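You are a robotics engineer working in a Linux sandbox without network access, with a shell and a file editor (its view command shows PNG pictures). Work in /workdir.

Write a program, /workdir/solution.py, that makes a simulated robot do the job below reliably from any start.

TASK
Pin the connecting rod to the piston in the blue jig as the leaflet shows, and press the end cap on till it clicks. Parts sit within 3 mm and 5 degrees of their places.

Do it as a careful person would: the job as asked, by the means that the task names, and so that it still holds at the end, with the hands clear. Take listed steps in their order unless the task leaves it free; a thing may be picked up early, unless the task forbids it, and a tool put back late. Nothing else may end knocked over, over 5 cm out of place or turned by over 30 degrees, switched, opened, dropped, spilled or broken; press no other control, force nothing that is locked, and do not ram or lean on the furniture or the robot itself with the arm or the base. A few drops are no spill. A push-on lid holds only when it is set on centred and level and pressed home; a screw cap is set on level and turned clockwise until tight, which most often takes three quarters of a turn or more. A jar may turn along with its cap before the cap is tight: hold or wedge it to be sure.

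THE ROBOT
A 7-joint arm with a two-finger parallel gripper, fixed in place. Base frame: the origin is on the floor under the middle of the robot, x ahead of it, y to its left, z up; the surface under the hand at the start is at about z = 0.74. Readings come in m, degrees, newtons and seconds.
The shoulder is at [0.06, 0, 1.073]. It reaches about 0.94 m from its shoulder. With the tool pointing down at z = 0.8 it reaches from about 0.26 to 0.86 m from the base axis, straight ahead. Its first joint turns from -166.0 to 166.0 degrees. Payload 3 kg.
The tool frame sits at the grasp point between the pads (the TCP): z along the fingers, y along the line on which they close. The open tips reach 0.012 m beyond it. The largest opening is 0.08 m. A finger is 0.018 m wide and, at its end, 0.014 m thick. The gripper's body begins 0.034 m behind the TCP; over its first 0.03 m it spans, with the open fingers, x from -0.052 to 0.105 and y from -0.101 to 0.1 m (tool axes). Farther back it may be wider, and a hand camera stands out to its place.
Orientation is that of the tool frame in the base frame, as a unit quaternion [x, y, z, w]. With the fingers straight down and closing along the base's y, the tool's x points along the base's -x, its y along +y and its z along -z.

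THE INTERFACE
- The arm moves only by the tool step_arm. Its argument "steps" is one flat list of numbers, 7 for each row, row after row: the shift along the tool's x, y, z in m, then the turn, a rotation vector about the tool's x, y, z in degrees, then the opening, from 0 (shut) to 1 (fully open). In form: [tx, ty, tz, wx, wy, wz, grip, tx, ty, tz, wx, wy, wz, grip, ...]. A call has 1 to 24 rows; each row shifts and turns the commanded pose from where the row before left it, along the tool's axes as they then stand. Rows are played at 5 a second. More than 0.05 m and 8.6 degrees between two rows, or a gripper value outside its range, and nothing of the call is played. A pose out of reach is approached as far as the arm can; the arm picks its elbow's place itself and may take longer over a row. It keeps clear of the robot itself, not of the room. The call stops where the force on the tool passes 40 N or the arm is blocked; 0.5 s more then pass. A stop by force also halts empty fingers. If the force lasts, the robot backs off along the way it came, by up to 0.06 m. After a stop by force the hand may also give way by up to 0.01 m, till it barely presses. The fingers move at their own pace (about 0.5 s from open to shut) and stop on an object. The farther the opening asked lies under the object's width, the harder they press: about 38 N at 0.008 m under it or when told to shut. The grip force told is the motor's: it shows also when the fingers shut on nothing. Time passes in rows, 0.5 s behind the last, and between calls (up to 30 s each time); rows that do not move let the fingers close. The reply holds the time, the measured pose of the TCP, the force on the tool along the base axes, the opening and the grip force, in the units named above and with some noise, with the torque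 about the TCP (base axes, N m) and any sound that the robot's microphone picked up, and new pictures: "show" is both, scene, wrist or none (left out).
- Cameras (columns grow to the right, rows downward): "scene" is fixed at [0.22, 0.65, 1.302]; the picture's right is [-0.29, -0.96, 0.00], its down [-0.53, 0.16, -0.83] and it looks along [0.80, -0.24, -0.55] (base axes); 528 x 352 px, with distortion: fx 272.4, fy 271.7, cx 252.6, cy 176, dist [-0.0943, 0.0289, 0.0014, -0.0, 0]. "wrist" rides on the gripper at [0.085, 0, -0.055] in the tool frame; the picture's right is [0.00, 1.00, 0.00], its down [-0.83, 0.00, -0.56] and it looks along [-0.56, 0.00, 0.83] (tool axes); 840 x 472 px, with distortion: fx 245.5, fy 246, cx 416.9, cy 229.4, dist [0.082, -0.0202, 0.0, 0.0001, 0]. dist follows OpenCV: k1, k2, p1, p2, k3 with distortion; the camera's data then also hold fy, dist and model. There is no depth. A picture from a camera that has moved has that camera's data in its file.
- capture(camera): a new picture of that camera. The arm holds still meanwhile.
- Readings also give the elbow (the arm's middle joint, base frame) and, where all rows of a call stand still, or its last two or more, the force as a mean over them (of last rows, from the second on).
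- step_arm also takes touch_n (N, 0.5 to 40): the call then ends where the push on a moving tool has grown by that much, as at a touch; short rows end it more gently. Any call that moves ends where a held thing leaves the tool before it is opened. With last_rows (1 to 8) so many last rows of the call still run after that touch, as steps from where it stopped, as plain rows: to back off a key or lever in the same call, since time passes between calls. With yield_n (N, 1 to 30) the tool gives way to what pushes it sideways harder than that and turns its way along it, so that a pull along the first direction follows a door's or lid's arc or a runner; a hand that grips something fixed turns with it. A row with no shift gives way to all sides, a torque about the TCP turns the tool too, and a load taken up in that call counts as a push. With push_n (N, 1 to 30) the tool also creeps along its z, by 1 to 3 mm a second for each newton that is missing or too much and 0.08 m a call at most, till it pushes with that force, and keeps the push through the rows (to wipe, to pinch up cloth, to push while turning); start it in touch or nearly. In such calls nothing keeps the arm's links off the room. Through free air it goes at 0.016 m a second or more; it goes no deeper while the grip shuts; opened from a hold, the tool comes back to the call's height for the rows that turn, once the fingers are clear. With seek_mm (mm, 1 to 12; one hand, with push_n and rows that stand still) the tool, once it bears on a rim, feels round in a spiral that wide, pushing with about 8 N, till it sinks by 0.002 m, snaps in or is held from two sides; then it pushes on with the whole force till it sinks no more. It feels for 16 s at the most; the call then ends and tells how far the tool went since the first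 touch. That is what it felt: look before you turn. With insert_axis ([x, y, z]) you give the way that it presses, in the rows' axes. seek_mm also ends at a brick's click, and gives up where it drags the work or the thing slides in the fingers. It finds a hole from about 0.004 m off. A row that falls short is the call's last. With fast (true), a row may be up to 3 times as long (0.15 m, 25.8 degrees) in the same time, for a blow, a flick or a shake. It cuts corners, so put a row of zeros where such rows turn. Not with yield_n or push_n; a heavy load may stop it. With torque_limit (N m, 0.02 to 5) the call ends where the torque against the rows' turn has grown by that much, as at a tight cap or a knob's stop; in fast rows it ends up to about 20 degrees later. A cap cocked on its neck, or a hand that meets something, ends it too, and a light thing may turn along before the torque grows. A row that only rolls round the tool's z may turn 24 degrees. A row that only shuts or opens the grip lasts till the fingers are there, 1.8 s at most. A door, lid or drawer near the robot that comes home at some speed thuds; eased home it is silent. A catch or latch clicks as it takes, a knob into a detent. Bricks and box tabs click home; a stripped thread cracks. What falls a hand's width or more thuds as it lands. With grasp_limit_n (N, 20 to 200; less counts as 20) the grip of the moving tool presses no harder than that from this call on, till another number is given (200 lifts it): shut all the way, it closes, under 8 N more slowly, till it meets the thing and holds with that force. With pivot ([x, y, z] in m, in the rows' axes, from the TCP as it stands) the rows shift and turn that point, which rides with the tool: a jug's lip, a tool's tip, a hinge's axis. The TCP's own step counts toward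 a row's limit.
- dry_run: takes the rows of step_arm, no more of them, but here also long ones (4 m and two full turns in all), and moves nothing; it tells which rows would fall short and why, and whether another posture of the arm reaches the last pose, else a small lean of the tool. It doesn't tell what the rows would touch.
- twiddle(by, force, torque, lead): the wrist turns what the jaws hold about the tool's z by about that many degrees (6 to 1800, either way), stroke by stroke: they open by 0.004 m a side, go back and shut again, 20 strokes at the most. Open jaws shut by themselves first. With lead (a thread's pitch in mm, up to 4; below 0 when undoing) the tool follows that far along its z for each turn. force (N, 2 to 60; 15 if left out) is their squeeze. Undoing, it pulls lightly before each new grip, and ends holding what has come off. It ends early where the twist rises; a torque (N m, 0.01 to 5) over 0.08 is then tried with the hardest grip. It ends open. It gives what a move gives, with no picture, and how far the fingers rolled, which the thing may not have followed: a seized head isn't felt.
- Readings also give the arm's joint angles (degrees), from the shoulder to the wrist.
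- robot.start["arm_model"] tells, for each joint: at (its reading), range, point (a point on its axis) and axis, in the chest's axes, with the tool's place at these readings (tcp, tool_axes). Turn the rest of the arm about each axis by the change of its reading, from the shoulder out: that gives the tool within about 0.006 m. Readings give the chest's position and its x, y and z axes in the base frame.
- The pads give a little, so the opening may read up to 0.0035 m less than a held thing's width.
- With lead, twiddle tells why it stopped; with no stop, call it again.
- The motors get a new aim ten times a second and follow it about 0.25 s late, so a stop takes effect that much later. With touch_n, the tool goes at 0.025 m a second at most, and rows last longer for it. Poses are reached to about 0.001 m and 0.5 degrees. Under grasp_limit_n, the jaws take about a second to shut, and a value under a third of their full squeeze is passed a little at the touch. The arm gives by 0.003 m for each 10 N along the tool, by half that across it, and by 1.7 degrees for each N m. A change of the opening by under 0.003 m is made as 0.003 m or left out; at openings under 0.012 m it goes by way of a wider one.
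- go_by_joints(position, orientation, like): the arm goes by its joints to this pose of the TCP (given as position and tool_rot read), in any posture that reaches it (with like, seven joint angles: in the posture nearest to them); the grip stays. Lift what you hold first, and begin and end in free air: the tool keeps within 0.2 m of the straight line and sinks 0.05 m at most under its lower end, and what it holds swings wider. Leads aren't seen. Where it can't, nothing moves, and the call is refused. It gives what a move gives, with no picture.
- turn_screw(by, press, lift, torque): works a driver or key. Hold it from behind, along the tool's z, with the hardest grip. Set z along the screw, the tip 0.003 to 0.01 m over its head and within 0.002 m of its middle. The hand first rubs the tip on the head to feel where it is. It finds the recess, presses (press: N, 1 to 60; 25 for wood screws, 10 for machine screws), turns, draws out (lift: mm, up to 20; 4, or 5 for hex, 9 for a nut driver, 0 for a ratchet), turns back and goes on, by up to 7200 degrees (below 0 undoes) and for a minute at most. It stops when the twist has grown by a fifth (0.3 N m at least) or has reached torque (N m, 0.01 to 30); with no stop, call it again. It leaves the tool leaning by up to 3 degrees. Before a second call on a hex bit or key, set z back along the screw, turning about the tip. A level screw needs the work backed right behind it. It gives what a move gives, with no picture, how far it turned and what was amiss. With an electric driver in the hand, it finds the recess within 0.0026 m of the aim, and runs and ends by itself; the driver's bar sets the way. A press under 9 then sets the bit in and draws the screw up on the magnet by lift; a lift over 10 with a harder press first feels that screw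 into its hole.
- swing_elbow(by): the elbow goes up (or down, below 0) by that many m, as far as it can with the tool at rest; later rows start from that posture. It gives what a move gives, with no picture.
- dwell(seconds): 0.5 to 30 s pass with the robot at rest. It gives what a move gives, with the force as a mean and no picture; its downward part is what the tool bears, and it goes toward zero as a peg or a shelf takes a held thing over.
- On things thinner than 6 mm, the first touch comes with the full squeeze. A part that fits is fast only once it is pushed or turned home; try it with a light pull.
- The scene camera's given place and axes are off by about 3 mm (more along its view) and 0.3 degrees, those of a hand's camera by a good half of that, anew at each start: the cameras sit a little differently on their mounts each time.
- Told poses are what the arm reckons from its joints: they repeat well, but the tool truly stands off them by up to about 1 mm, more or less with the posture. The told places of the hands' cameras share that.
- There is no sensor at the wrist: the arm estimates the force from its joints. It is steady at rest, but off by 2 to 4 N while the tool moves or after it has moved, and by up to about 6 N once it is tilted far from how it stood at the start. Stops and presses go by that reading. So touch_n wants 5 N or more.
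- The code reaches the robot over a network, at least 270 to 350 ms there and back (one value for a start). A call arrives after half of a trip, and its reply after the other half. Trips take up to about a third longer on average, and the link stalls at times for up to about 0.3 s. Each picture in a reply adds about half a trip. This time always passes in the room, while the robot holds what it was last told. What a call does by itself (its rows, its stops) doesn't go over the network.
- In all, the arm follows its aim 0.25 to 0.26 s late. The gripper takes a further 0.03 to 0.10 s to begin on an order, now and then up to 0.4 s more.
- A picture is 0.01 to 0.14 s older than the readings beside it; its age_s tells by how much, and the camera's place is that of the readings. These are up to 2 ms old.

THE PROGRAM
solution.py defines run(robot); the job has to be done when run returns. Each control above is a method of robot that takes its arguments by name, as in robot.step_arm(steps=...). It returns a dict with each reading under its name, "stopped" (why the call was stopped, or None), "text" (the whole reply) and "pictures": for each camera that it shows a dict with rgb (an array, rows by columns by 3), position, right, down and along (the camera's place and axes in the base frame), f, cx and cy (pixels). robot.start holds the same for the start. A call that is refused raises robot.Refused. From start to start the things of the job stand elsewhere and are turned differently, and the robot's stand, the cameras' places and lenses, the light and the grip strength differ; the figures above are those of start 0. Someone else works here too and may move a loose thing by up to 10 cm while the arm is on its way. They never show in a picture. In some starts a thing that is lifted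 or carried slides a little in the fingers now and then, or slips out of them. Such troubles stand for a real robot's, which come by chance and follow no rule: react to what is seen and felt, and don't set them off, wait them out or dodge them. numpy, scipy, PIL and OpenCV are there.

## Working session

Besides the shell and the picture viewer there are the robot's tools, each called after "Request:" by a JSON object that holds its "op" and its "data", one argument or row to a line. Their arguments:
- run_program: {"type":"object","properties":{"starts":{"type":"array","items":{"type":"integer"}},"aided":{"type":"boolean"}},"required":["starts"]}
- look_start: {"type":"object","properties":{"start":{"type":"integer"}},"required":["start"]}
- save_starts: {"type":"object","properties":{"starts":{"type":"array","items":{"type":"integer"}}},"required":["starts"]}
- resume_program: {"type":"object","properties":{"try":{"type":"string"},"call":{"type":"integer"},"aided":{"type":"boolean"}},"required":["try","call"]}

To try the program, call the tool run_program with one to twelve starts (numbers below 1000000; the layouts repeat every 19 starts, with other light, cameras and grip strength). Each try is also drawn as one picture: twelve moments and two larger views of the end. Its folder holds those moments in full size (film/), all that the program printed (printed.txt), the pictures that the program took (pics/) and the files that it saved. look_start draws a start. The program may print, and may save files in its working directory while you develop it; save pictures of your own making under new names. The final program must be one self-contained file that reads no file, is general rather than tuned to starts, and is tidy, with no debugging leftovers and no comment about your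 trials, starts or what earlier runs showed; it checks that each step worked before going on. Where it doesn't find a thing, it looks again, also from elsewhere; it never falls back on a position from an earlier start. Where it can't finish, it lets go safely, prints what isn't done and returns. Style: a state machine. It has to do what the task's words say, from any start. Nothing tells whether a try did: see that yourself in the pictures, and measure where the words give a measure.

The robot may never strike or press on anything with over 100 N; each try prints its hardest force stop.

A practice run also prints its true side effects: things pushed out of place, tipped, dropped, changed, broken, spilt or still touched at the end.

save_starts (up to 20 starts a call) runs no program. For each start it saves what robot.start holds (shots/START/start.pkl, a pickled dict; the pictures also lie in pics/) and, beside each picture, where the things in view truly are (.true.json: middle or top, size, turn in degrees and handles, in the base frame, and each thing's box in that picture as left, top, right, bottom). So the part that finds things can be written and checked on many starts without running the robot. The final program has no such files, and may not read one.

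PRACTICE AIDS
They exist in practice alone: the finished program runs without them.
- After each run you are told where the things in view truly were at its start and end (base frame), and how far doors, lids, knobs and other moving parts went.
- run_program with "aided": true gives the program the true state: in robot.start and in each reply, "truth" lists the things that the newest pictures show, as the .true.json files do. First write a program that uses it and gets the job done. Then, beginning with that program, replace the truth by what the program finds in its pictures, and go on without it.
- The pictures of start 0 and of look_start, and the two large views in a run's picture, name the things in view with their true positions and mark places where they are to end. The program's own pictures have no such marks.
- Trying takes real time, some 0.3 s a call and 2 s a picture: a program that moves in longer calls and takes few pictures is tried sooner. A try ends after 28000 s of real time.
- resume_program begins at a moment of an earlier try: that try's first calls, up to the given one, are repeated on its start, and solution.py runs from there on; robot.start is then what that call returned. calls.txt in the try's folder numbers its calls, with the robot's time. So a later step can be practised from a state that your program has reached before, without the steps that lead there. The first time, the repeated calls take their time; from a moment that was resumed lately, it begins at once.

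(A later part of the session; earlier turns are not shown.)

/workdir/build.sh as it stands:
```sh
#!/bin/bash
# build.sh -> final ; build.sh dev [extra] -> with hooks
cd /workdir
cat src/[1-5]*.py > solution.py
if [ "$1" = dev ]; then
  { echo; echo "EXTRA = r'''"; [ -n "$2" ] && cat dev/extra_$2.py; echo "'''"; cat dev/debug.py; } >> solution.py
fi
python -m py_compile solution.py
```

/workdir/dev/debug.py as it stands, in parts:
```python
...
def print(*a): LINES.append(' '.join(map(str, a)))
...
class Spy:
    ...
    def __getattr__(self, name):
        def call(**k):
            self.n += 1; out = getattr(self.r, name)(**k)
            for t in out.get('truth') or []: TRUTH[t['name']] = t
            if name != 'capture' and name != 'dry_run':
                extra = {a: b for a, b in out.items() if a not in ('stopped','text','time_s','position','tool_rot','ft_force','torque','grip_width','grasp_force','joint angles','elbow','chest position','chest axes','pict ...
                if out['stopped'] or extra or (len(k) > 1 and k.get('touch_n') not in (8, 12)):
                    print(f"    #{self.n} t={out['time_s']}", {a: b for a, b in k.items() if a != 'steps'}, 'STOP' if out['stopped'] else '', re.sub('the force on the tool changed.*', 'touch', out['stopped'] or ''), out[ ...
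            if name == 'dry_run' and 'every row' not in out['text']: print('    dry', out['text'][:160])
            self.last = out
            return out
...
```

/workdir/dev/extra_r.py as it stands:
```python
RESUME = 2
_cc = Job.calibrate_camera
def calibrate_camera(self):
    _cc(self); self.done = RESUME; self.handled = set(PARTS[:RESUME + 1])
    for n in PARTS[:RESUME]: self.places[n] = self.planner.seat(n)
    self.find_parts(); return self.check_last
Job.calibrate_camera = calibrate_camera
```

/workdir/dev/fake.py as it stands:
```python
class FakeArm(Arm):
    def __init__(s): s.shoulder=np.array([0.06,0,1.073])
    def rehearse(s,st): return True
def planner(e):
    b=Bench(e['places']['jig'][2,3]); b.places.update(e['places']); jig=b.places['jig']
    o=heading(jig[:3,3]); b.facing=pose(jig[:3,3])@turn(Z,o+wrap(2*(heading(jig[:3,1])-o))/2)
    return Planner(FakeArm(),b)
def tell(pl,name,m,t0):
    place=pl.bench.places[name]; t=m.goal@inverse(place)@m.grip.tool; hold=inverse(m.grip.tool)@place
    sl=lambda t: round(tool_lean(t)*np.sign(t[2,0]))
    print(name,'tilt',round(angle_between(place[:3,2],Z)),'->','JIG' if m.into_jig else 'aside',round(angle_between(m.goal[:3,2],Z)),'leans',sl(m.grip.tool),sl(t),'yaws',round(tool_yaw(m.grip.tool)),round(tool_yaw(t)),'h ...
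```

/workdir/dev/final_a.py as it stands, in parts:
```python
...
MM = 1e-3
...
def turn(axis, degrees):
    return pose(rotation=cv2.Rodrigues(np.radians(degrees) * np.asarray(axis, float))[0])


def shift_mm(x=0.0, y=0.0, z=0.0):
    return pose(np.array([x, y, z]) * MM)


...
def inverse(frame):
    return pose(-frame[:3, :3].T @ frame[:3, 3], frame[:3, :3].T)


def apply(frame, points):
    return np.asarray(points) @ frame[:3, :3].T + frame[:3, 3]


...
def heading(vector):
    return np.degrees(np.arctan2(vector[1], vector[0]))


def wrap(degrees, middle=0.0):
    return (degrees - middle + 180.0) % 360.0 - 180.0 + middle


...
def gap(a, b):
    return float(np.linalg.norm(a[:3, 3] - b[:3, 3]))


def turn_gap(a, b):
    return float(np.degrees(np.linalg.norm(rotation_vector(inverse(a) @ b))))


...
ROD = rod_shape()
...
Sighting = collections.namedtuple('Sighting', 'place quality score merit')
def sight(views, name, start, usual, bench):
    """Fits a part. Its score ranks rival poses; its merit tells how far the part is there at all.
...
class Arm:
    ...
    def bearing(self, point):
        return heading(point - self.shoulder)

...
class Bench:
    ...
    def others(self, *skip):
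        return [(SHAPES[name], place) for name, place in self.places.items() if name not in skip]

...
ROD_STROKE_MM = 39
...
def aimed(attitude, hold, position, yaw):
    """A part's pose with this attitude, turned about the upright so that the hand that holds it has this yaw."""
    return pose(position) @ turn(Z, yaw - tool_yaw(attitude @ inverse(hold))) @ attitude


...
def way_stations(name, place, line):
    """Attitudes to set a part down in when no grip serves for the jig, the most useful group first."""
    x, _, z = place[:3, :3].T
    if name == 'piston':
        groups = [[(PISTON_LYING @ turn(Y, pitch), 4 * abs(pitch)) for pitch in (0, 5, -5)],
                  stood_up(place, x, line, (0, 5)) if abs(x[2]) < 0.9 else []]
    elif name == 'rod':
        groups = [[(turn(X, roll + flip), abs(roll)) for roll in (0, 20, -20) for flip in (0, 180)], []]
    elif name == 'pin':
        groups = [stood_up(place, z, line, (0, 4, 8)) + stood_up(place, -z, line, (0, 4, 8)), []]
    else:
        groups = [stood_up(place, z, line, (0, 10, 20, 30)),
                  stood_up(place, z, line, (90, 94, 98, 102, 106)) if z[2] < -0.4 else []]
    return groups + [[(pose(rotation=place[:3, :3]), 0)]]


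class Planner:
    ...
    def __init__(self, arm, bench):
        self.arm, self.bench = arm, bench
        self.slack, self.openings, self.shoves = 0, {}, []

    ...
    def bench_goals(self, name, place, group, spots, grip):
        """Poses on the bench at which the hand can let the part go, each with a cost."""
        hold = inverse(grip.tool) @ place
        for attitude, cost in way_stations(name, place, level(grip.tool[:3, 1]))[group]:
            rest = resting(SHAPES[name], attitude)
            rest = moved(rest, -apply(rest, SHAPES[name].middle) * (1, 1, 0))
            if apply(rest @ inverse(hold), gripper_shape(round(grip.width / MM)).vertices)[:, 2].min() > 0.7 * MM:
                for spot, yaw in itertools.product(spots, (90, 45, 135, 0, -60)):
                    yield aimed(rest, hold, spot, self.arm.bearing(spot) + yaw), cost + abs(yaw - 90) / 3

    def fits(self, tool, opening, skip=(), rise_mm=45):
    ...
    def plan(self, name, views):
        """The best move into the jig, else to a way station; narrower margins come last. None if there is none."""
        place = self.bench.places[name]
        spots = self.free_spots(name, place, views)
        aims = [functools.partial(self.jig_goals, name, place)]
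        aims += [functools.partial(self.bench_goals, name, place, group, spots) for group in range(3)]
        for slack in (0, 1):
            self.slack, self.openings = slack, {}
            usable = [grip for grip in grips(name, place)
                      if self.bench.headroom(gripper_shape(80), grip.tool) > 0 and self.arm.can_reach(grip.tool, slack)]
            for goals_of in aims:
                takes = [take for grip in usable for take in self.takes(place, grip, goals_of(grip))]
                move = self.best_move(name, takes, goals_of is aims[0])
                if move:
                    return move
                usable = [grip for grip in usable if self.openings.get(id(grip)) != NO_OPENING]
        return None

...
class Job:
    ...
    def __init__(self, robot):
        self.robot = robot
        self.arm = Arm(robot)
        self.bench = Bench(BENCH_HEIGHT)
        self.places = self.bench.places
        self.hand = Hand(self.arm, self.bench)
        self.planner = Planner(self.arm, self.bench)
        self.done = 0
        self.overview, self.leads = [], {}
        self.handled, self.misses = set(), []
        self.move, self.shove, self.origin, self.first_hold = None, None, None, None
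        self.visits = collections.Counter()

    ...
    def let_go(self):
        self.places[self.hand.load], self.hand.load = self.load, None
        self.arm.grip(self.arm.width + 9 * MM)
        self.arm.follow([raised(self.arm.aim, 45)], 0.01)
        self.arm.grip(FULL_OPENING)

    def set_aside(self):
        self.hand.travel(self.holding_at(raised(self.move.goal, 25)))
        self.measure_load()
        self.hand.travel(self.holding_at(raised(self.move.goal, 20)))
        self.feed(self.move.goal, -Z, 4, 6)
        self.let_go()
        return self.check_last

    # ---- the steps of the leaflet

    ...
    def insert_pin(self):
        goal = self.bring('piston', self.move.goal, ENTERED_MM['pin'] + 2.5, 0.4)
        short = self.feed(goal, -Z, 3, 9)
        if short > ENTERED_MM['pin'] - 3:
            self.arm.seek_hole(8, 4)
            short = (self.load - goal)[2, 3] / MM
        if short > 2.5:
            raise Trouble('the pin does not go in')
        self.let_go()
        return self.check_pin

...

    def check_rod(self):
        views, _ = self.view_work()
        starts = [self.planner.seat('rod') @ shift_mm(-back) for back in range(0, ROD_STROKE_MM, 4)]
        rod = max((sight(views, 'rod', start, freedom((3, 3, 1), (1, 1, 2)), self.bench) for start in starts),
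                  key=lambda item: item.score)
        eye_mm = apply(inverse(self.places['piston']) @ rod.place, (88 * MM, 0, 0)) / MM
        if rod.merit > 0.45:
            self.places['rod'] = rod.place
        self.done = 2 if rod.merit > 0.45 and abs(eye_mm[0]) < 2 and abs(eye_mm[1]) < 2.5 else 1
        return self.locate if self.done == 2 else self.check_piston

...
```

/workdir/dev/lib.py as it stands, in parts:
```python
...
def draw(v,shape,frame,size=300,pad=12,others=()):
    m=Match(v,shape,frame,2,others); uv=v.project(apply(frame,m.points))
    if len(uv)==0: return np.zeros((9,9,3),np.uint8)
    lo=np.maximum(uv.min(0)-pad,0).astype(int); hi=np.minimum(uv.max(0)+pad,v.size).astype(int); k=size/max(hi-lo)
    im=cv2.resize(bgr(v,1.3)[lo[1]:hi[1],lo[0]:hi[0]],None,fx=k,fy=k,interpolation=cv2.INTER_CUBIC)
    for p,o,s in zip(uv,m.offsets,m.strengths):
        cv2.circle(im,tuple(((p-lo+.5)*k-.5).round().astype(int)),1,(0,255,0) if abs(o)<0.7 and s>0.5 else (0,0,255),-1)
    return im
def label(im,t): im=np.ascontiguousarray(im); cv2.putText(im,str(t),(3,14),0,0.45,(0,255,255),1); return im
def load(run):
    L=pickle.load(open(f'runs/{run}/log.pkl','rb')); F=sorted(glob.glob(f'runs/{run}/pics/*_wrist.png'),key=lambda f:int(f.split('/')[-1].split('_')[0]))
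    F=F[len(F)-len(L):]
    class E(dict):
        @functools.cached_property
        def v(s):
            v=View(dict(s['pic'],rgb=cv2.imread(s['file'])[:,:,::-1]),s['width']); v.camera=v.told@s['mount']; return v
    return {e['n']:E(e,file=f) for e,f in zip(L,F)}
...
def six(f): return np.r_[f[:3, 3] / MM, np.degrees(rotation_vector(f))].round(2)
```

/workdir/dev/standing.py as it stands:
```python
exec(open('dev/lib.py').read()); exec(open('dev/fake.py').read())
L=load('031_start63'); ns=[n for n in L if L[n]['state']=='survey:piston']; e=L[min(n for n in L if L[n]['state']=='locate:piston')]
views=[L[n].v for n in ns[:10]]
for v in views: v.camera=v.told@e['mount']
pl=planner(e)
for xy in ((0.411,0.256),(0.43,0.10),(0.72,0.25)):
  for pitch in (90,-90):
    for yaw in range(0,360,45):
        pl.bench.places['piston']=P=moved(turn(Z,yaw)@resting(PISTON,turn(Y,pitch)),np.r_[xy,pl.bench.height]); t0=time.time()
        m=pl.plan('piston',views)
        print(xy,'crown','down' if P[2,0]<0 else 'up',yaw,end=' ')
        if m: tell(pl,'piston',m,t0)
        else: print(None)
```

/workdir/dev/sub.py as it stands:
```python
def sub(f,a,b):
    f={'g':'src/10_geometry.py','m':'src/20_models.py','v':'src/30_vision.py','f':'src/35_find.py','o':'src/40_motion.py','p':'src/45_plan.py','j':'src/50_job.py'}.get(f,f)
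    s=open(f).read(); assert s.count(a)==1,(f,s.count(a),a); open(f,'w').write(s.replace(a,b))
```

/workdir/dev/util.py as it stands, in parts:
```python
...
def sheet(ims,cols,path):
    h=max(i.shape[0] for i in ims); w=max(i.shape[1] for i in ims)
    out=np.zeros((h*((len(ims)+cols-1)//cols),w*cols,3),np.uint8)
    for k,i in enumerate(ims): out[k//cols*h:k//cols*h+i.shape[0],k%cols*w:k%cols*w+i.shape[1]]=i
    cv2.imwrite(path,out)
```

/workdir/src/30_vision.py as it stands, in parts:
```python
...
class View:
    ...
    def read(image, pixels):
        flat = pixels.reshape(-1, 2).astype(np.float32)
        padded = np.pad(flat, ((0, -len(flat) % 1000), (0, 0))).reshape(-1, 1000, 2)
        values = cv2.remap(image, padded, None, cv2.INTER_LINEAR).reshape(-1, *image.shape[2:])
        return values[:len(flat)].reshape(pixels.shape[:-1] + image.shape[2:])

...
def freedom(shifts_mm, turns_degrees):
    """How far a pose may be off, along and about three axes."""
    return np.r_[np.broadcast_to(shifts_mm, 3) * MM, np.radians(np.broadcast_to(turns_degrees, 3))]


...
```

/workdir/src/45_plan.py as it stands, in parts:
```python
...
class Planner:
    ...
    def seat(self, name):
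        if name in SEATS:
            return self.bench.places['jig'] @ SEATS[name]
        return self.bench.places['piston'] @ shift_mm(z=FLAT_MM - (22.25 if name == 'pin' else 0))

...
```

```bash
cd /workdir && cat src/30_vision.py | sed -n '95,231p'; cat > dev/x.py <<'E'
exec(open('dev/lib.py').read()); exec(open('dev/fake.py').read()); exec(open('src/45_plan.py').read())
L=load('044_start281502'); ims=[]
ns=[n for n in L if L[n]['state'].startswith('check_rod')][:2]; e=L[ns[-1]]
views=[L[n].v for n in ns]; pl=planner(e); seat=pl.seat('rod')
for yaw in (-6,-3,0,1.5,3,4.5,6):
    s=sight(views,'rod',seat@turn(Z,yaw),freedom((3,3,1),(1,1,2)),pl.bench)
    print(yaw,six(inverse(seat)@s.place),np.round(s[1:],3))
    if yaw in (0,3): ims+=[draw(v,ROD,s.place,600,others=pl.bench.others('rod')) for v in views]
sheet(ims,2,'pics/a.png')
E
python dev/x.py
```

```text
    def light(self):
        return np.log(cv2.GaussianBlur(self.rgb.mean(axis=2), (0, 0), 0.6) + 6)

    def edge_maps(self, spread_px):
        """Nearness to an edge, for each of eight directions across it."""
        if spread_px not in self.edges:
            self.edges[spread_px] = as_bytes(self._edge_maps(spread_px))
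        return self.edges[spread_px]

    def _edge_maps(self, spread_px):
        tones = cv2.GaussianBlur(self.tones, (0, 0), 0.8)
        level = GAMMA * cv2.GaussianBlur(tones, (0, 0), 2).mean(axis=2)
        dx, dy = (cv2.Sobel(tones, cv2.CV_32F, *order) / (8 * level[..., None]) for order in ((1, 0), (0, 1)))
        xx, xy, yy = (dx * dx).sum(axis=2), (dx * dy).sum(axis=2), (dy * dy).sum(axis=2)
        strength, direction = ramp(np.sqrt(xx + yy), 0.015, 0.06), np.arctan2(2 * xy, xx - yy)
        return np.array([cv2.GaussianBlur(np.float32(strength * ramp(np.cos(direction - k * np.pi / 4), 0.4, 0.85)),
                                          (0, 0), spread_px) for k in range(8)]) * max(1.0, 0.6 * spread_px)

    def cover(self, shape, frame, grow_px=0):
        """The mask of a shape's outline in the picture."""
        mask = np.zeros(self.rgb.shape[:2], np.uint8)
        for hull in shape.hulls:
            corners = apply(frame, hull.points[hull.simplices])
            steps = np.linspace(0, 1, 8 if len(corners) < 40 else 1, endpoint=False)[:, None, None, None]
            points = (corners + steps * (np.roll(corners, 1, axis=1) - corners)).reshape(-1, 3)
            points = points[(points - self.eye) @ self.camera[:3, 2] > 5 * MM]
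            if len(points) > 2:
                cv2.fillConvexPoly(mask, cv2.convexHull(self.project(points).round().astype(np.int32)), 1)
        return cv2.dilate(mask, np.ones((2 * grow_px + 1,) * 2, np.uint8)).astype(np.float32)


class Match:
    """The edge points of a shape that a view shows, each with the picture's edge nearest to it."""

    def __init__(self, view, shape, frame, reach_px, others=()):
        eye = apply(inverse(frame), view.eye)
        index = np.flatnonzero(shape.facing(eye))
        index = index[~shape.hides(shape.points[index], eye)]
        points = apply(frame, shape.points[index])
        pixels = view.project(points)
        keep = (view.read(view.open, pixels) > 0.99) & np.all((pixels > 5) & (pixels < view.size - 6), axis=1)
        keep[keep] = view.sees(points[keep], others)
        index, points, pixels = index[keep], points[keep], pixels[keep]
        along = view.project(points + 0.1 * MM * shape.tangents[index] @ frame[:3, :3].T) - pixels
        self.view, self.points = view, shape.points[index]
        self.lengths = np.linalg.norm(along, axis=1) * shape.lengths[index] / (0.1 * MM)
        along = unit(along)
        self.normals = along[:, ::-1] * (1, -1)
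        self.offsets, self.strengths = self._search(view, pixels, along, reach_px)
        self.targets = pixels + self.offsets[:, None] * self.normals

    def _search(self, view, pixels, along, reach_px):
        if not len(pixels):
            return np.zeros(0), np.zeros(0)
        step = 0.5
        offsets = np.arange(-reach_px - 3 * step, reach_px + 3.5 * step, step)
        line = pixels[:, None] + offsets[:, None] * self.normals[:, None]
        profile = sum(view.read(view.tones, line + side * along[:, None]) for side in (-1.2, 0, 1.2)) / 3
        slope = np.linalg.norm(profile[:, 4:] + profile[:, 3:-1] - profile[:, 1:-3] - profile[:, :-4], axis=2) / 3
        slope /= GAMMA * np.linalg.norm(profile, axis=2).mean(axis=1, keepdims=True) / np.sqrt(3) + 1e-6
        before, middle, after, offsets = slope[:, :-2], slope[:, 1:-1], slope[:, 2:], offsets[3:-3]
        merit = np.minimum(middle, 0.1 + 0.2 * middle) * np.exp(-(offsets / reach_px) ** 2)
        merit *= (middle >= before) & (middle > after)
        pick = np.arange(len(pixels)), merit.argmax(axis=1)
        a, b, c = before[pick], middle[pick], after[pick]
        fine = np.clip(0.5 * (a - c) / np.minimum(a - 2 * b + c, -1e-6), -0.5, 0.5)
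        return offsets[pick[1]] + step * fine, np.clip((b - 0.012) / 0.04, 0, 1) * (merit[pick] > 0)

    def errors(self, frame, camera=None):
        return ((self.view.project(apply(frame, self.points), camera) - self.targets) * self.normals).sum(axis=1)

    @property
    def weights(self):
        return self.strengths * np.minimum(self.lengths, 6.0) / 6.0


def robust_solve(errors, weights, start, usual, scale_px, rounds=3):
    """A Gauss-Newton step toward the values that make the errors least; usual holds their likely sizes."""
    now = errors(start)
    slopes = np.array([(errors(start + 1e-5 * axis) - now) / 1e-5 for axis in np.eye(len(start))]).T * usual
    change = np.zeros(len(start))
    for _ in range(rounds):
        trust = weights / (1 + ((now + slopes @ change) / scale_px) ** 2) ** 2
        change = -np.linalg.solve(slopes.T * trust @ slopes + np.eye(len(start)) * scale_px ** 2,
                                  slopes.T @ (trust * now) + scale_px ** 2 * start / usual)
    return start + change * usual


def agreement(matches):
    """The share of the visible edges that the pictures confirm."""
    confirmed = sum((m.lengths * m.strengths * np.exp(-(m.offsets / 1.0) ** 2)).sum() for m in matches)
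    return confirmed / (sum(m.lengths.sum() for m in matches) + 10.0)


def freedom(shifts_mm, turns_degrees):
    """How far a pose may be off, along and about three axes."""
    return np.r_[np.broadcast_to(shifts_mm, 3) * MM, np.radians(np.broadcast_to(turns_degrees, 3))]


FREE = freedom(15, 20)
RESTING = freedom((15, 15, 0.1), (0.01, 0.01, 20))
SQUARE = freedom((10, 10, 1), (0.5, 0.5, 20))


def fit(views, shape, frame, usual=FREE, reaches=(6, 4, 3, 2, 1.5), others=(), axes=np.eye(4)):
    """Draws a pose onto the edges in the views; also tells how well they agree with it."""
    pivot = pose(frame[:3, 3], axes[:3, :3])
    relative, change = inverse(pivot) @ frame, np.zeros(6)
    for reach in reaches:
        matches = [Match(view, shape, frame, reach, others) for view in views]
        change = robust_solve(lambda v: np.concatenate([m.errors(pivot @ twist(v) @ relative) for m in matches]),
                              np.concatenate([m.weights for m in matches]), change, usual, reach / 2)
        frame = pivot @ twist(change) @ relative
    return frame, agreement([Match(view, shape, frame, 2.0, others) for view in views])


def best_fit(views, shape, frames, **options):
    return max((fit(views, shape, frame, **options) for frame in frames), key=lambda result: result[1])


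def calibrate(views, jig):
    """The jig's pose and the error of the hand camera's mounting, from views all round the jig."""
    starts = [jig @ shift_mm(x, y) for x in (-6, 0, 6) for y in (-6, 0, 6)]
    seen = [best_fit([view], JIG, starts, usual=freedom(4, 0.3))[0] for view in views]
    change = np.zeros(12)
    for reach, scale in ((2, 10), (2, 3), (2, 1), (1.5, 0.75)):
        matches = [Match(view, JIG, place, reach) for view, place in zip(views, seen)]
        change = robust_solve(
            lambda v: np.concatenate([m.errors(jig @ twist(v[:6]), m.view.told @ twist(v[6:])) for m in matches]),
            np.concatenate([m.weights for m in matches]), change, np.r_[FREE, freedom(3, 0.3)], scale)
        for view in views:
            view.camera = view.told @ twist(change[6:])
        seen = [jig @ twist(change[:6])] * len(views)
    return seen[0], twist(change[6:]), agreement(matches)


-6 [ 0.2   0.28  0.27  0.69 -0.58 -5.29] [0.577 0.771 0.577]
-3 [ 0.1   0.2   0.22  0.24 -0.67 -1.79] [0.583 0.783 0.583]
0 [ 0.12  0.22  0.2   0.48 -0.61  0.74] [0.624 0.825 0.624]
1.5 [-0.14  0.11 -0.27  1.5   0.8   2.86] [0.76  0.978 0.76 ]
3 [-0.13  0.12 -0.25  1.51  0.78  2.87] [0.76  0.977 0.76 ]
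4.5 [ 0.11  0.24  0.18  0.62 -0.54  3.42] [0.745 0.963 0.745]
6 [ 0.05  0.2   0.12  0.53 -0.46  6.03] [0.599 0.777 0.599]
```

View /workdir/pics/a.png

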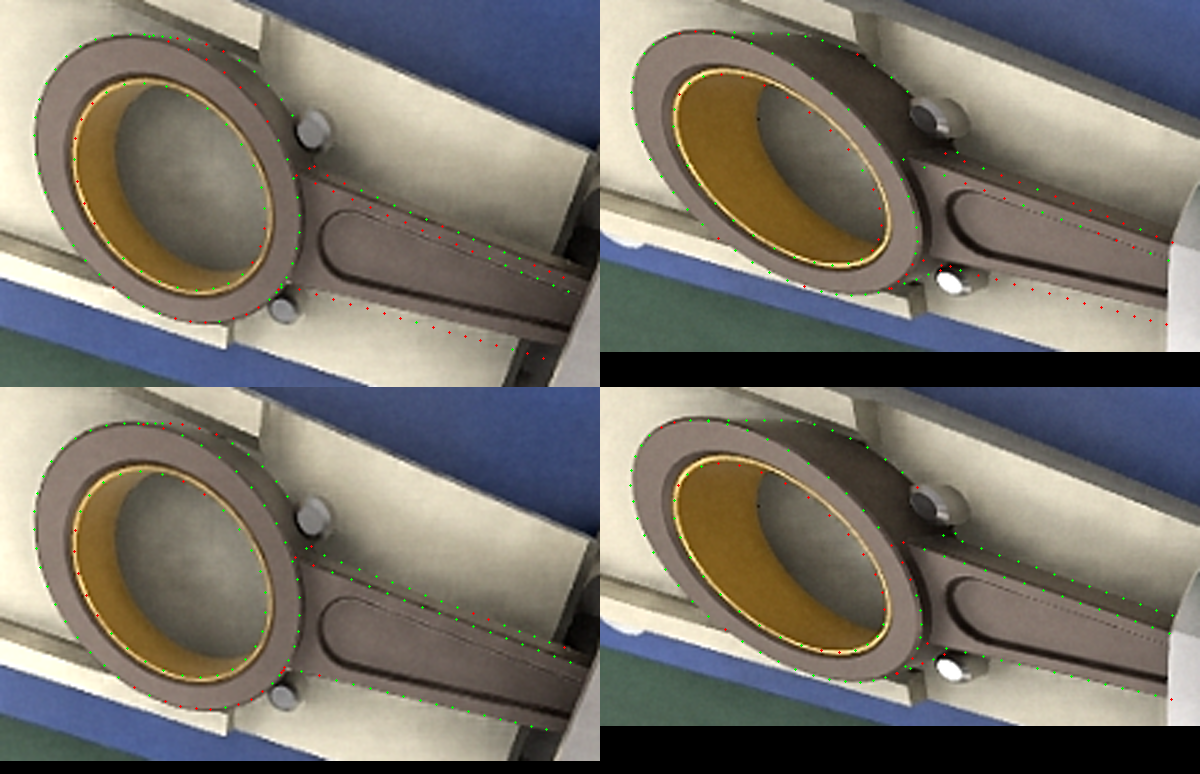

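```bash
cd /workdir && cat > dev/x.py <<'E'
exec(open('dev/lib.py').read()); exec(open('dev/fake.py').read()); exec(open('src/45_plan.py').read())
from multiprocessing import Pool
def one(run):
    out=[]
    try: L=load(run)
    except Exception: return out
    ns=[n for n in L if L[n]['state']=='check_rod:rod']
    for a,b in zip(ns[::2],ns[1::2]):
        if b-a>4: continue
        e=L[b]; views=[L[a].v,L[b].v]; pl=planner(e); seat=pl.seat('rod')
        nxt=[n for n in L if n>b]
        if nxt and 'piston' in L[nxt[0]]['places']: pl.bench.places['piston']=L[nxt[0]]['places']['piston']
        t0=time.time()
        best=lambda starts: max((sight(views,'rod',s,freedom((3,3,1),(1,1,2)),pl.bench) for s in starts),key=lambda i:i.score)
        old=best([seat@shift_mm(-k) for k in range(0,39,4)])
        new=best([old.place@turn(Z,y) for y in (0,-1.5,1.5,-3,3,-5,5,-7,7)])
        eye=lambda s: (apply(inverse(pl.bench.places['piston'])@s.place,(88*MM,0,0))/MM)[:2].round(1)
        t=L[b]['truth'].get('connecting rod'); 
        out.append(f"{run} {b} old {eye(old)} {old.quality:.2f} new {eye(new)} {new.quality:.2f} yaw {wrap(2*heading(new.place[:3,0]))/2:.1f} truth {wrap(2*t['yaw'])/2 if t else ''} t {time.time()-t0:.1f}")
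    return out
runs=sorted(f.split('/')[1] for f in glob.glob('runs/*/log.pkl') if int(f.split('/')[1][:3])>=26)
with Pool(6) as p:
    for o in p.imap(one,runs):
        for l in o: print(l)
E
nproc; python dev/x.py 2>&1 | sed 's/  */ /g' | cut -c1-130
```

```text
2
026_start30 92 old [ 0.1 -1.1] 0.69 new [ 0.1 -1. ] 0.70 yaw 89.6 truth 89.0 t 3.6
026_start31 134 old [-8.4 0.8] 0.76 new [-8.4 0.8] 0.76 yaw 89.7 truth -90.0 t 3.7
026_start31 171 old [ 0.2 -1.2] 0.73 new [ 0.2 -1.2] 0.74 yaw 88.7 truth 89.0 t 3.6
026_start32 169 old [ 0.4 -0.1] 0.75 new [ 0.4 -0.1] 0.75 yaw 89.9 truth -90.0 t 3.7
026_start33 241 old [-20. -0.2] 0.78 new [-20. -0.2] 0.78 yaw 89.9 truth -90.0 t 3.7
026_start33 276 old [-0.3 1.7] 0.79 new [-0.3 1.7] 0.79 yaw -89.5 truth -90.0 t 3.6
026_start34 83 old [ 0. -0.1] 0.78 new [-0. -0.2] 0.79 yaw 89.9 truth -90.0 t 3.7
026_start35 207 old [0.3 0.5] 0.76 new [0.3 0.4] 0.76 yaw -89.9 truth -90.0 t 3.6
027_start36 208 old [0.2 0.6] 0.76 new [0.2 0.6] 0.76 yaw -89.8 truth -90.0 t 3.7
027_start37 95 old [0.2 0.1] 0.76 new [0.2 0.1] 0.76 yaw -89.8 truth -90.0 t 3.5
027_start38 183 old [0.3 1.1] 0.73 new [0.3 1.1] 0.73 yaw -89.5 truth -90.0 t 3.6
027_start39 89 old [-28.3 -0.4] 0.76 new [-28.4 -0.4] 0.76 yaw 0.4 truth 0.0 t 3.7
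027_start39 180 old [ 0.3 -0.3] 0.77 new [ 0.3 -0.3] 0.77 yaw -0.1 truth 0.0 t 3.4
027_start40 115 old [-28.6 0.1] 0.74 new [-28.6 0.1] 0.74 yaw -89.8 truth -90.0 t 3.4
027_start40 153 old [-0.6 1.5] 0.72 new [-0.6 1.7] 0.73 yaw -89.0 truth -89.0 t 3.5
027_start41 90 old [-0.1 0.2] 0.72 new [-0.1 -0. ] 0.72 yaw 89.7 truth -90.0 t 3.5
028_start42 89 old [ 1. -0.2] 0.79 new [ 1. -0.3] 0.79 yaw -89.9 truth -90.0 t 3.6
028_start43 82 old [0.6 0.7] 0.79 new [0.6 0.7] 0.79 yaw -89.9 truth -90.0 t 3.5
028_start44 93 old [0.3 0.9] 0.78 new [0.3 0.9] 0.78 yaw -89.7 truth -90.0 t 3.5
028_start45 90 old [-0. -0.5] 0.77 new [-0. -0.5] 0.77 yaw 89.6 truth -90.0 t 3.4
028_start46 175 old [ 0.5 -0.5] 0.78 new [ 0.5 -0.5] 0.78 yaw 89.8 truth 89.0 t 3.3
028_start47 173 old [ 0. -0.2] 0.69 new [-0. -0.3] 0.69 yaw 89.7 truth -90.0 t 3.5
029_start48 161 old [ 0.1 -0.8] 0.84 new [ 0.1 -0.9] 0.84 yaw -0.6 truth 0.0 t 3.5
029_start49 88 old [-0.2 1.1] 0.76 new [-0.2 1.1] 0.76 yaw -89.7 truth -90.0 t 3.4
029_start50 81 old [-2.3 1.9] 0.09 new [-2.3 13.2] 0.10 yaw -82.2 truth 54.0 t 3.4
029_start50 125 old [ 0.3 -1.3] 0.71 new [ 0.3 -1.3] 0.71 yaw 88.8 truth 89.0 t 3.4
029_start51 85 old [-0.4 -0.1] 0.77 new [-0.4 -0.1] 0.77 yaw 90.0 truth -90.0 t 3.4
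029_start52 89 old [ 0. -0.2] 0.75 new [ 0. -0.2] 0.75 yaw -89.8 truth -90.0 t 3.4
029_start53 88 old [-0.3 -0.5] 0.74 new [-0.3 -0.6] 0.74 yaw 89.6 truth -90.0 t 3.4
030_start54 93 old [ 0.1 -0.1] 0.68 new [ 0.1 -0.2] 0.68 yaw 89.5 truth -90.0 t 3.3
030_start55 120 old [-0. 1.9] 0.74 new [0. 2.] 0.74 yaw -89.3 truth -89.0 t 3.5
030_start56 85 old [ 0.1 -0. ] 0.68 new [ 0. -0.2] 0.68 yaw 89.9 truth -90.0 t 3.3
030_start57 278 old [0.4 0.8] 0.17 new [ 0.6 -6. ] 0.17 yaw 85.2 truth -4.0 t 3.4
030_start57 304 old [0.6 1. ] 0.18 new [0.8 1.2] 0.18 yaw 90.0 truth -55.0 t 3.4
030_start57 328 old [0.8 1.1] 0.15 new [ 0.7 11.3] 0.17 yaw -83.8 truth -55.0 t 3.3
030_start57 370 old [0.4 0.7] 0.76 new [0.4 0.6] 0.77 yaw 90.0 truth -90.0 t 3.4
030_start58 85 old [-0.1 1.3] 0.74 new [-0.1 1.4] 0.74 yaw 0.4 truth 0.0 t 3.3
030_start59 87 old [0.1 1.2] 0.74 new [0.2 1.2] 0.75 yaw -89.3 truth -89.0 t 3.2
031_start60 97 old [-0.2 -0.9] 0.78 new [-0.3 -0.9] 0.78 yaw 89.4 truth -90.0 t 3.4
031_start61 91 old [ 0.9 -0.2] 0.72 new [ 0.9 -0.2] 0.73 yaw 89.7 truth -90.0 t 3.4
031_start61 180 old [0.6 0.1] 0.75 new [0.6 0.1] 0.74 yaw 90.0 truth -90.0 t 3.4
031_start62 91 old [0.4 0.7] 0.77 new [0.4 0.7] 0.78 yaw -89.9 truth -90.0 t 3.4
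031_start63 106 old [0.7 0.8] 0.13 new [-0.1 -7.5] 0.13 yaw 84.4 truth 32.0 t 3.4
031_start63 130 old [ 0.5 -0.1] 0.13 new [0.8 2.4] 0.15 yaw -89.1 truth 32.0 t 3.4
031_start63 156 old [0.7 1.2] 0.13 new [ 0.3 -9.1] 0.13 yaw 83.4 truth -56.0 t 3.3
031_start63 191 old [0.2 0.3] 0.78 new [0.2 0.3] 0.77 yaw -89.9 truth -90.0 t 3.3
031_start64 107 old [ 0.4 -0.6] 0.17 new [ 0.4 -7.9] 0.17 yaw 84.2 truth -25.0 t 3.3
031_start64 150 old [-0.1 0.6] 0.75 new [-0.2 0.6] 0.76 yaw 90.0 truth -90.0 t 3.3
031_start67 161 old [0.7 0.5] 0.80 new [0.7 0.4] 0.80 yaw -0.1 truth 0.0 t 3.5
035_start68 156 old [ 0.7 -0. ] 0.76 new [ 0.7 -0. ] 0.76 yaw 89.9 truth -90.0 t 3.3
035_start69 173 old [-28.6 -1. ] 0.38 new [-29. -10.7] 0.41 yaw 84.2 truth -75.0 t 3.4
035_start69 239 old [ 0.4 -0.7] 0.77 new [ 0.4 -0.7] 0.77 yaw 89.8 truth -90.0 t 3.4
035_start70 134 old [-0.2 -1.1] 0.75 new [-0.2 -1.2] 0.75 yaw 89.3 truth 89.0 t 3.4
035_start71 114 old [0.2 1.4] 0.12 new [0.2 1.3] 0.13 yaw -89.6 truth -47.0 t 3.3
035_start71 153 old [ 0.7 -0.3] 0.75 new [ 0.7 -0.3] 0.75 yaw 89.7 truth 89.0 t 3.3
035_start72 92 old [0.9 0.8] 0.76 new [0.9 0.8] 0.76 yaw -89.8 truth -90.0 t 3.4
035_start73 95 old [-0. -1.1] 0.71 new [-0. -1.2] 0.71 yaw 89.3 truth -90.0 t 3.3
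038_start74 170 old [0.7 0.5] 0.14 new [ 0.5 -6.9] 0.13 yaw 84.7 truth 86.0 t 3.3
038_start74 194 old [0.7 1.5] 0.13 new [ 0.7 -3.5] 0.13 yaw 86.9 truth 79.0 t 3.2
038_start74 217 old [-2.8 1. ] 0.12 new [-3.5 -8.6] 0.14 yaw 83.8 truth 86.0 t 3.2
038_start74 255 old [0.2 1.9] 0.70 new [0.1 1.7] 0.71 yaw -89.3 truth -89.0 t 1.5
038_start75 210 old [-37.5 0.6] 0.27 new [-38.9 -10.3] 0.34 yaw 83.1 truth 66.0 t 3.2
038_start75 250 old [-26.4 -1.7] 0.68 new [-27. -2.] 0.74 yaw 88.3 truth 88.0 t 3.1
038_start75 288 old [-0.3 -0. ] 0.76 new [-0.3 -0. ] 0.76 yaw 89.7 truth -90.0 t 3.2
038_start76 237 old [0.5 0.8] 0.14 new [-0.4 -9.4] 0.15 yaw 83.2 truth -66.0 t 3.3
038_start76 281 old [0.3 2.8] 0.76 new [0.3 2.8] 0.76 yaw -88.4 truth -89.0 t 3.2
038_start76 320 old [0.2 3. ] 0.76 new [0.2 3. ] 0.76 yaw -88.3 truth -88.0 t 2.9
038_start76 361 old [0.6 2. ] 0.76 new [0.5 2.1] 0.77 yaw -88.9 truth -89.0 t 1.4
038_start77 130 old [-16. 1.3] 0.14 new [-16.4 11.9] 0.14 yaw 6.7 truth 52.0 t 3.3
038_start77 169 old [-0.2 -1.4] 0.78 new [-0.2 -1.5] 0.78 yaw -0.9 truth -1.0 t 3.2
038_start78 138 old [-0. -0.3] 0.15 new [-0.8 -9.5] 0.16 yaw 82.9 truth 86.0 t 3.2
038_start78 177 old [-0.1 0.4] 0.74 new [-0.1 0.3] 0.74 yaw -90.0 truth -90.0 t 3.2
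038_start79 194 old [ 1.4 -1.4] 0.14 new [ 1.5 -3.3] 0.14 yaw 87.7 truth -85.0 t 3.2
038_start79 230 old [ 0.5 -0.5] 0.76 new [ 0.4 -0.6] 0.77 yaw 89.8 truth -90.0 t 3.2
044_start281502 365 old [-0. 0.5] 0.75 new [-0. 0.4] 0.75 yaw 89.8 truth -90.0 t 1.4
```

```bash
cd /workdir && cat dev/sub.py && cat > dev/x.py <<'E'
exec(open('dev/sub.py').read())
sub('p',"for pitch in (0, 5, -5)],","for pitch in (0, 5, -5, 15, -15, 25, -25, 35)],")
sub('p',"self.slack, self.openings, self.shoves = 0, {}, []","self.slack, self.openings, self.shoves, self.dead_ends = 0, {}, [], []")
sub('p',"""                    yield aimed(rest, hold, spot, self.arm.bearing(spot) + yaw), cost + abs(yaw - 90) / 3
""","""                    goal = aimed(rest, hold, spot, self.arm.bearing(spot) + yaw)
                    if not any(gap(goal, old) < 0.02 and turn_gap(goal, old) < 30 for old in self.dead_ends):
                        yield goal, cost + abs(yaw - 90) / 3
""")
sub('p',"""            for goals_of in aims:
                takes =""","""            for goals_of in aims:
                if goals_of is aims[-1]:
                    self.dead_ends.append(place)
                takes =""")
sub('j',"""        starts = [self.planner.seat('rod') @ shift_mm(-back) for back in range(0, ROD_STROKE_MM, 4)]
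        rod = max((sight(views, 'rod', start, freedom((3, 3, 1), (1, 1, 2)), self.bench) for start in starts),
                  key=lambda item: item.score)
        eye_mm""","""        rod = Sighting(self.planner.seat('rod'), 0, 0, 0)
        for misses in ([shift_mm(-back) for back in range(0, ROD_STROKE_MM, 4)],
                       [turn(Z, yaw) for yaw in (0, -1.5, 1.5, -3, 3, -5, 5, -7, 7)]):
            rod = max((sight(views, 'rod', rod.place @ miss, freedom((3, 3, 1), (1, 1, 2)), self.bench)
                       for miss in misses), key=lambda item: item.score)
        eye_mm""")
sub('j',"""        self.done = 2 if rod.merit > 0.45 and abs(eye_mm[0]) < 2 and abs(eye_mm[1]) < 2.5 else 1
""","""        lined_up = abs(eye_mm[0]) < 2 and abs(eye_mm[1]) < 2.5 - 1.25 * self.jams
        self.done = 2 if rod.merit > 0.45 and lined_up else 1
""")
sub('j',"""    def check_rod(self):
""","""    def check_rod(self):
        \"\"\"Each time that the pin has not gone in, the rod's eye has to be nearer the bore's middle to pass.\"\"\"
""")
sub('j',"""        if short > 2.5:
            raise""","""        if short > 2.5:
            self.jams += 1
            raise""")
sub('j',"""        self.let_go()
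        return self.check_rod
""","""        self.let_go()
        self.jams = 0
        return self.check_rod
""")
sub('j',"        self.done = 0\n","        self.done, self.jams = 0, 0\n")
E
python dev/x.py && awk 'length>120' src/*.py; timeout 560 python dev/standing.py 2>&1 | sed 's/  */ /g; s/hold \[.*\] //' | cut -c1-150
```

```text
def sub(f,a,b):
    f={'g':'src/10_geometry.py','m':'src/20_models.py','v':'src/30_vision.py','f':'src/35_find.py','o':'src/40_motion.py','p':'src/45_plan.py','j':'src/50_job.py'}.get(f,f)
    s=open(f).read(); assert s.count(a)==1,(f,s.count(a),a); open(f,'w').write(s.replace(a,b))
(0.411, 0.256) crown down 0 piston tilt 90 -> aside 5 leans -36 59 yaws -180 130 open 76 t 1.2
(0.411, 0.256) crown down 45 piston tilt 90 -> aside 5 leans -36 59 yaws -135 130 open 76 t 0.8
(0.411, 0.256) crown down 90 piston tilt 90 -> aside 5 leans 52 -33 yaws 90 130 open 76 t 0.5
(0.411, 0.256) crown down 135 piston tilt 90 -> aside 5 leans 52 -33 yaws 135 126 open 76 t 0.6
(0.411, 0.256) crown down 180 piston tilt 90 -> aside 5 leans -20 65 yaws 0 126 open 76 t 0.4
(0.411, 0.256) crown down 225 piston tilt 90 -> aside 15 leans -12 63 yaws 45 126 open 76 t 0.3
(0.411, 0.256) crown down 270 piston tilt 90 -> aside 5 leans -32 63 yaws 90 126 open 76 t 0.5
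(0.411, 0.256) crown down 315 piston tilt 90 -> aside 5 leans -36 59 yaws 135 130 open 76 t 0.8
(0.411, 0.256) crown up 0 piston tilt 90 -> aside 10 leans -20 60 yaws 0 126 open 76 t 0.6
(0.411, 0.256) crown up 45 piston tilt 90 -> aside 15 leans -12 63 yaws 45 126 open 76 t 0.4
(0.411, 0.256) crown up 90 piston tilt 90 -> JIG 0 leans -28 62 yaws 90 90 open 76 t 0.3
(0.411, 0.256) crown up 135 piston tilt 90 -> JIG 0 leans -32 58 yaws 135 90 open 76 t 0.3
(0.411, 0.256) crown up 180 piston tilt 90 -> JIG 0 leans -32 58 yaws -180 90 open 76 t 0.3
(0.411, 0.256) crown up 225 piston tilt 90 -> JIG 0 leans -32 58 yaws -135 90 open 76 t 0.3
(0.411, 0.256) crown up 270 piston tilt 90 -> aside 10 leans 48 -32 yaws 90 130 open 76 t 0.6
(0.411, 0.256) crown up 315 piston tilt 90 -> aside 10 leans 48 -32 yaws 135 126 open 76 t 0.7
(0.43, 0.1) crown down 0 piston tilt 90 -> aside 5 leans 52 -33 yaws 0 121 open 76 t 0.8
(0.43, 0.1) crown down 45 piston tilt 90 -> aside 5 leans 44 -41 yaws 45 121 open 76 t 0.5
(0.43, 0.1) crown down 90 piston tilt 90 -> aside 5 leans 52 -33 yaws 90 121 open 76 t 0.6
(0.43, 0.1) crown down 135 piston tilt 90 -> aside 5 leans 52 -33 yaws 135 116 open 76 t 0.8
(0.43, 0.1) crown down 180 piston tilt 90 -> aside 15 leans -12 63 yaws 0 116 open 76 t 0.3
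(0.43, 0.1) crown down 225 piston tilt 90 -> aside 15 leans -12 63 yaws 45 116 open 76 t 0.3
(0.43, 0.1) crown down 270 piston tilt 90 -> aside 5 leans -36 59 yaws 90 116 open 76 t 0.9
(0.43, 0.1) crown down 315 piston tilt 90 -> aside 5 leans -36 59 yaws 135 121 open 76 t 0.8
(0.43, 0.1) crown up 0 piston tilt 90 -> aside 15 leans -12 63 yaws 0 116 open 76 t 0.4
(0.43, 0.1) crown up 45 piston tilt 90 -> aside 15 leans -12 63 yaws 45 116 open 76 t 0.5
(0.43, 0.1) crown up 90 piston tilt 90 -> JIG 0 leans -32 58 yaws 90 90 open 76 t 0.3
(0.43, 0.1) crown up 135 piston tilt 90 -> JIG 0 leans -32 58 yaws 135 90 open 76 t 0.3
(0.43, 0.1) crown up 180 piston tilt 90 -> JIG 0 leans -28 62 yaws -180 90 open 76 t 0.3
(0.43, 0.1) crown up 225 piston tilt 90 -> aside 10 leans 40 -40 yaws 45 121 open 76 t 0.6
(0.43, 0.1) crown up 270 piston tilt 90 -> aside 10 leans 48 -32 yaws 90 121 open 76 t 0.7
(0.43, 0.1) crown up 315 piston tilt 90 -> JIG 0 leans -28 62 yaws -45 90 open 76 t 0.3
(0.72, 0.25) crown down 0 piston tilt 90 -> aside 25 leans -8 57 yaws -180 130 open 76 t 0.4
(0.72, 0.25) crown down 45 piston tilt 90 -> aside 5 leans -20 65 yaws -135 130 open 76 t 0.3
(0.72, 0.25) crown down 90 piston tilt 90 -> aside 15 leans 32 -43 yaws 90 130 open 76 t 0.4
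(0.72, 0.25) crown down 135 piston tilt 90 -> aside 5 leans 52 -33 yaws 135 126 open 76 t 0.8
(0.72, 0.25) crown down 180 piston tilt 90 -> aside 5 leans -32 63 yaws 0 126 open 76 t 0.7
(0.72, 0.25) crown down 225 piston tilt 90 -> aside 5 leans -32 63 yaws 45 126 open 76 t 0.5
(0.72, 0.25) crown down 270 piston tilt 90 -> aside 5 leans -32 63 yaws 90 126 open 76 t 0.7
(0.72, 0.25) crown down 315 piston tilt 90 -> aside 15 leans -16 59 yaws 135 130 open 76 t 0.5
(0.72, 0.25) crown up 0 piston tilt 90 -> JIG 0 leans -28 62 yaws 0 90 open 76 t 0.2
(0.72, 0.25) crown up 45 piston tilt 90 -> JIG 0 leans -28 62 yaws 45 90 open 76 t 0.2
(0.72, 0.25) crown up 90 piston tilt 90 -> JIG 0 leans -28 62 yaws 90 90 open 76 t 0.3
(0.72, 0.25) crown up 135 piston tilt 90 -> aside 15 leans -16 59 yaws 135 130 open 76 t 0.6
(0.72, 0.25) crown up 180 piston tilt 90 -> aside 25 leans -8 57 yaws -180 130 open 76 t 0.5
(0.72, 0.25) crown up 225 piston tilt 90 -> aside 15 leans -12 63 yaws -135 130 open 76 t 0.5
(0.72, 0.25) crown up 270 piston tilt 90 -> aside 10 leans 40 -40 yaws 90 130 open 76 t 0.5
(0.72, 0.25) crown up 315 piston tilt 90 -> JIG 0 leans -28 62 yaws -45 90 open 76 t 0.4
```

```bash
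cd /workdir && cat > dev/x.py <<'E'
exec(open('dev/sub.py').read())
sub('j',"""        if short > 2.5:
            self.jams += 1
            raise""","""        self.jams = self.jams + 1 if short > 2.5 else 0
        if self.jams:
            raise""")
E
python dev/x.py && ./build.sh dev r; sed -n '120,150p' runs/043_start392603/calls.txt | tr '\n' ';'
```

```text
120 324.7 s capture;121 326.0 s dry_run;122 331.9 s step_arm;123 333.9 s step_arm;124 335.3 s step_arm;125 335.6 s capture;126 338.7 s step_arm;127 339.9 s step_arm;128 340.2 s capture;129 342.1 s step_arm;130 343.9 s step_arm;131 344.2 s capture;132 345.9 s step_arm;133 346.2 s capture;134 347.8 s step_arm;135 351.1 s step_arm;136 352.7 s step_arm;137 354.8 s step_arm;138 356.4 s step_arm;139 360.5 s step_arm;140 360.8 s capture;141 362.4 s step_arm;142 362.7 s capture;143 365.0 s step_arm;144 365.3 s capture;145 366.9 s step_arm;146 367.2 s capture;147 375.2 s step_arm;148 375.5 s capture;149 376.9 s dry_run;150 382.9 s step_arm;
```

Request:
{"op": "resume_program", "data": {
  "try": "043_start281502",
  "call": 116,
  "aided": true
}}

```text
start 281502: the program ran to its end; ended at 509 s after 130 calls; force stops 0; side effects: none; picture: runs/045_start281502/film.png
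truly, at the start (base frame, m): piston middle [0.712, 0.178, 0.765], turned 36.0 degrees; connecting rod middle [0.686, 0.006, 0.748], turned 100.0 degrees; piston pin middle [0.485, 0.083, 0.758], turned 137.0 degrees; end cap middle [0.498, 0.195, 0.745], turned -30.0 degrees
truly, at the end (base frame, m): piston middle [0.585, 0.185, 0.78], turned -89.0 degrees; connecting rod middle [0.585, 0.132, 0.779], turned -90.0 degrees; end cap middle [0.585, 0.18, 0.802], turned -89.0 degrees; leaflet middle [0.86, 0.179, 0.873], turned -91.0 degrees
survey lay_rod slide_rod insert_pin set_cap press_cap
peak MB 374 cpu 62
Done: the rod is pinned to the piston and the end cap is home.
```

```bash
cd /workdir && sed -i 's/^RESUME = .*/RESUME = 0/' dev/extra_r.py && ./build.sh dev r
```

```text
(no output)
```

Request:
{"op": "resume_program", "data": {
  "try": "043_start392603",
  "call": 138,
  "aided": true
}}

```text
start 392603: the program ran to its end; ended at 876 s after 270 calls; force stops 0; side effects: none; picture: runs/046_start392603/film.png
truly, at the start (base frame, m): piston middle [0.709, 0.147, 0.765], turned 4.0 degrees; connecting rod middle [0.388, -0.091, 0.748], turned -172.0 degrees; piston pin middle [0.679, 0.074, 0.758], turned -14.0 degrees; end cap middle [0.722, 0.018, 0.745], turned 133.0 degrees
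truly, at the end (base frame, m): piston middle [0.585, 0.135, 0.78], turned -90.0 degrees; connecting rod middle [0.585, 0.082, 0.779], turned -90.0 degrees; end cap middle [0.585, 0.13, 0.802], turned -137.0 degrees; leaflet middle [0.899, 0.124, 0.873], turned -98.0 degrees
survey set_aside lay_piston recover lay_piston lay_rod recover lay_rod slide_rod recover insert_pin set_cap press_cap
peak MB 374 cpu 119
lay_piston: SLIP
lay_rod: SLIP
lift: SLIP
Done: the rod is pinned to the piston and the end cap is home.
```

```bash
cd /workdir && { cat runs/043_start392603/solution.py; echo; echo "EXTRA = r'''"; cat dev/extra_r.py; echo "PATIENCE = 3"; echo "'''"; cat dev/debug.py; } > /dev/null; cat > dev/x.py <<'E'
exec(open('dev/lib.py').read()); import json
R='runs/043_start392603'
F=sorted(glob.glob(R+'/pics/*_wrist.png'),key=lambda f:int(f.split('/')[-1].split('_')[0]))[1:]
caps=[int(l.split()[0]) for l in open(R+'/calls.txt') if 'capture' in l]
print(len(F),len(caps))
ims=[]
for c,f in zip(caps,F):
    if c in (239,242,245,247,256,258):
        j=json.load(open(f.replace('.png','.json'))); print(c,f,np.round(j['position'],3))
        ims.append(label(cv2.imread(f)[40:440,160:680],c))
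sheet(ims,3,'pics/a.png')
E
python dev/x.py
```

```text
340 340
239 runs/043_start392603/pics/273_wrist.png [0.444 0.173 0.87 ]
242 runs/043_start392603/pics/276_wrist.png [0.445 0.174 0.824]
245 runs/043_start392603/pics/279_wrist.png [0.445 0.174 0.858]
247 runs/043_start392603/pics/281_wrist.png [0.438 0.129 0.848]
256 runs/043_start392603/pics/291_wrist.png [0.55  0.085 0.905]
258 runs/043_start392603/pics/293_wrist.png [0.532 0.154 0.907]
```

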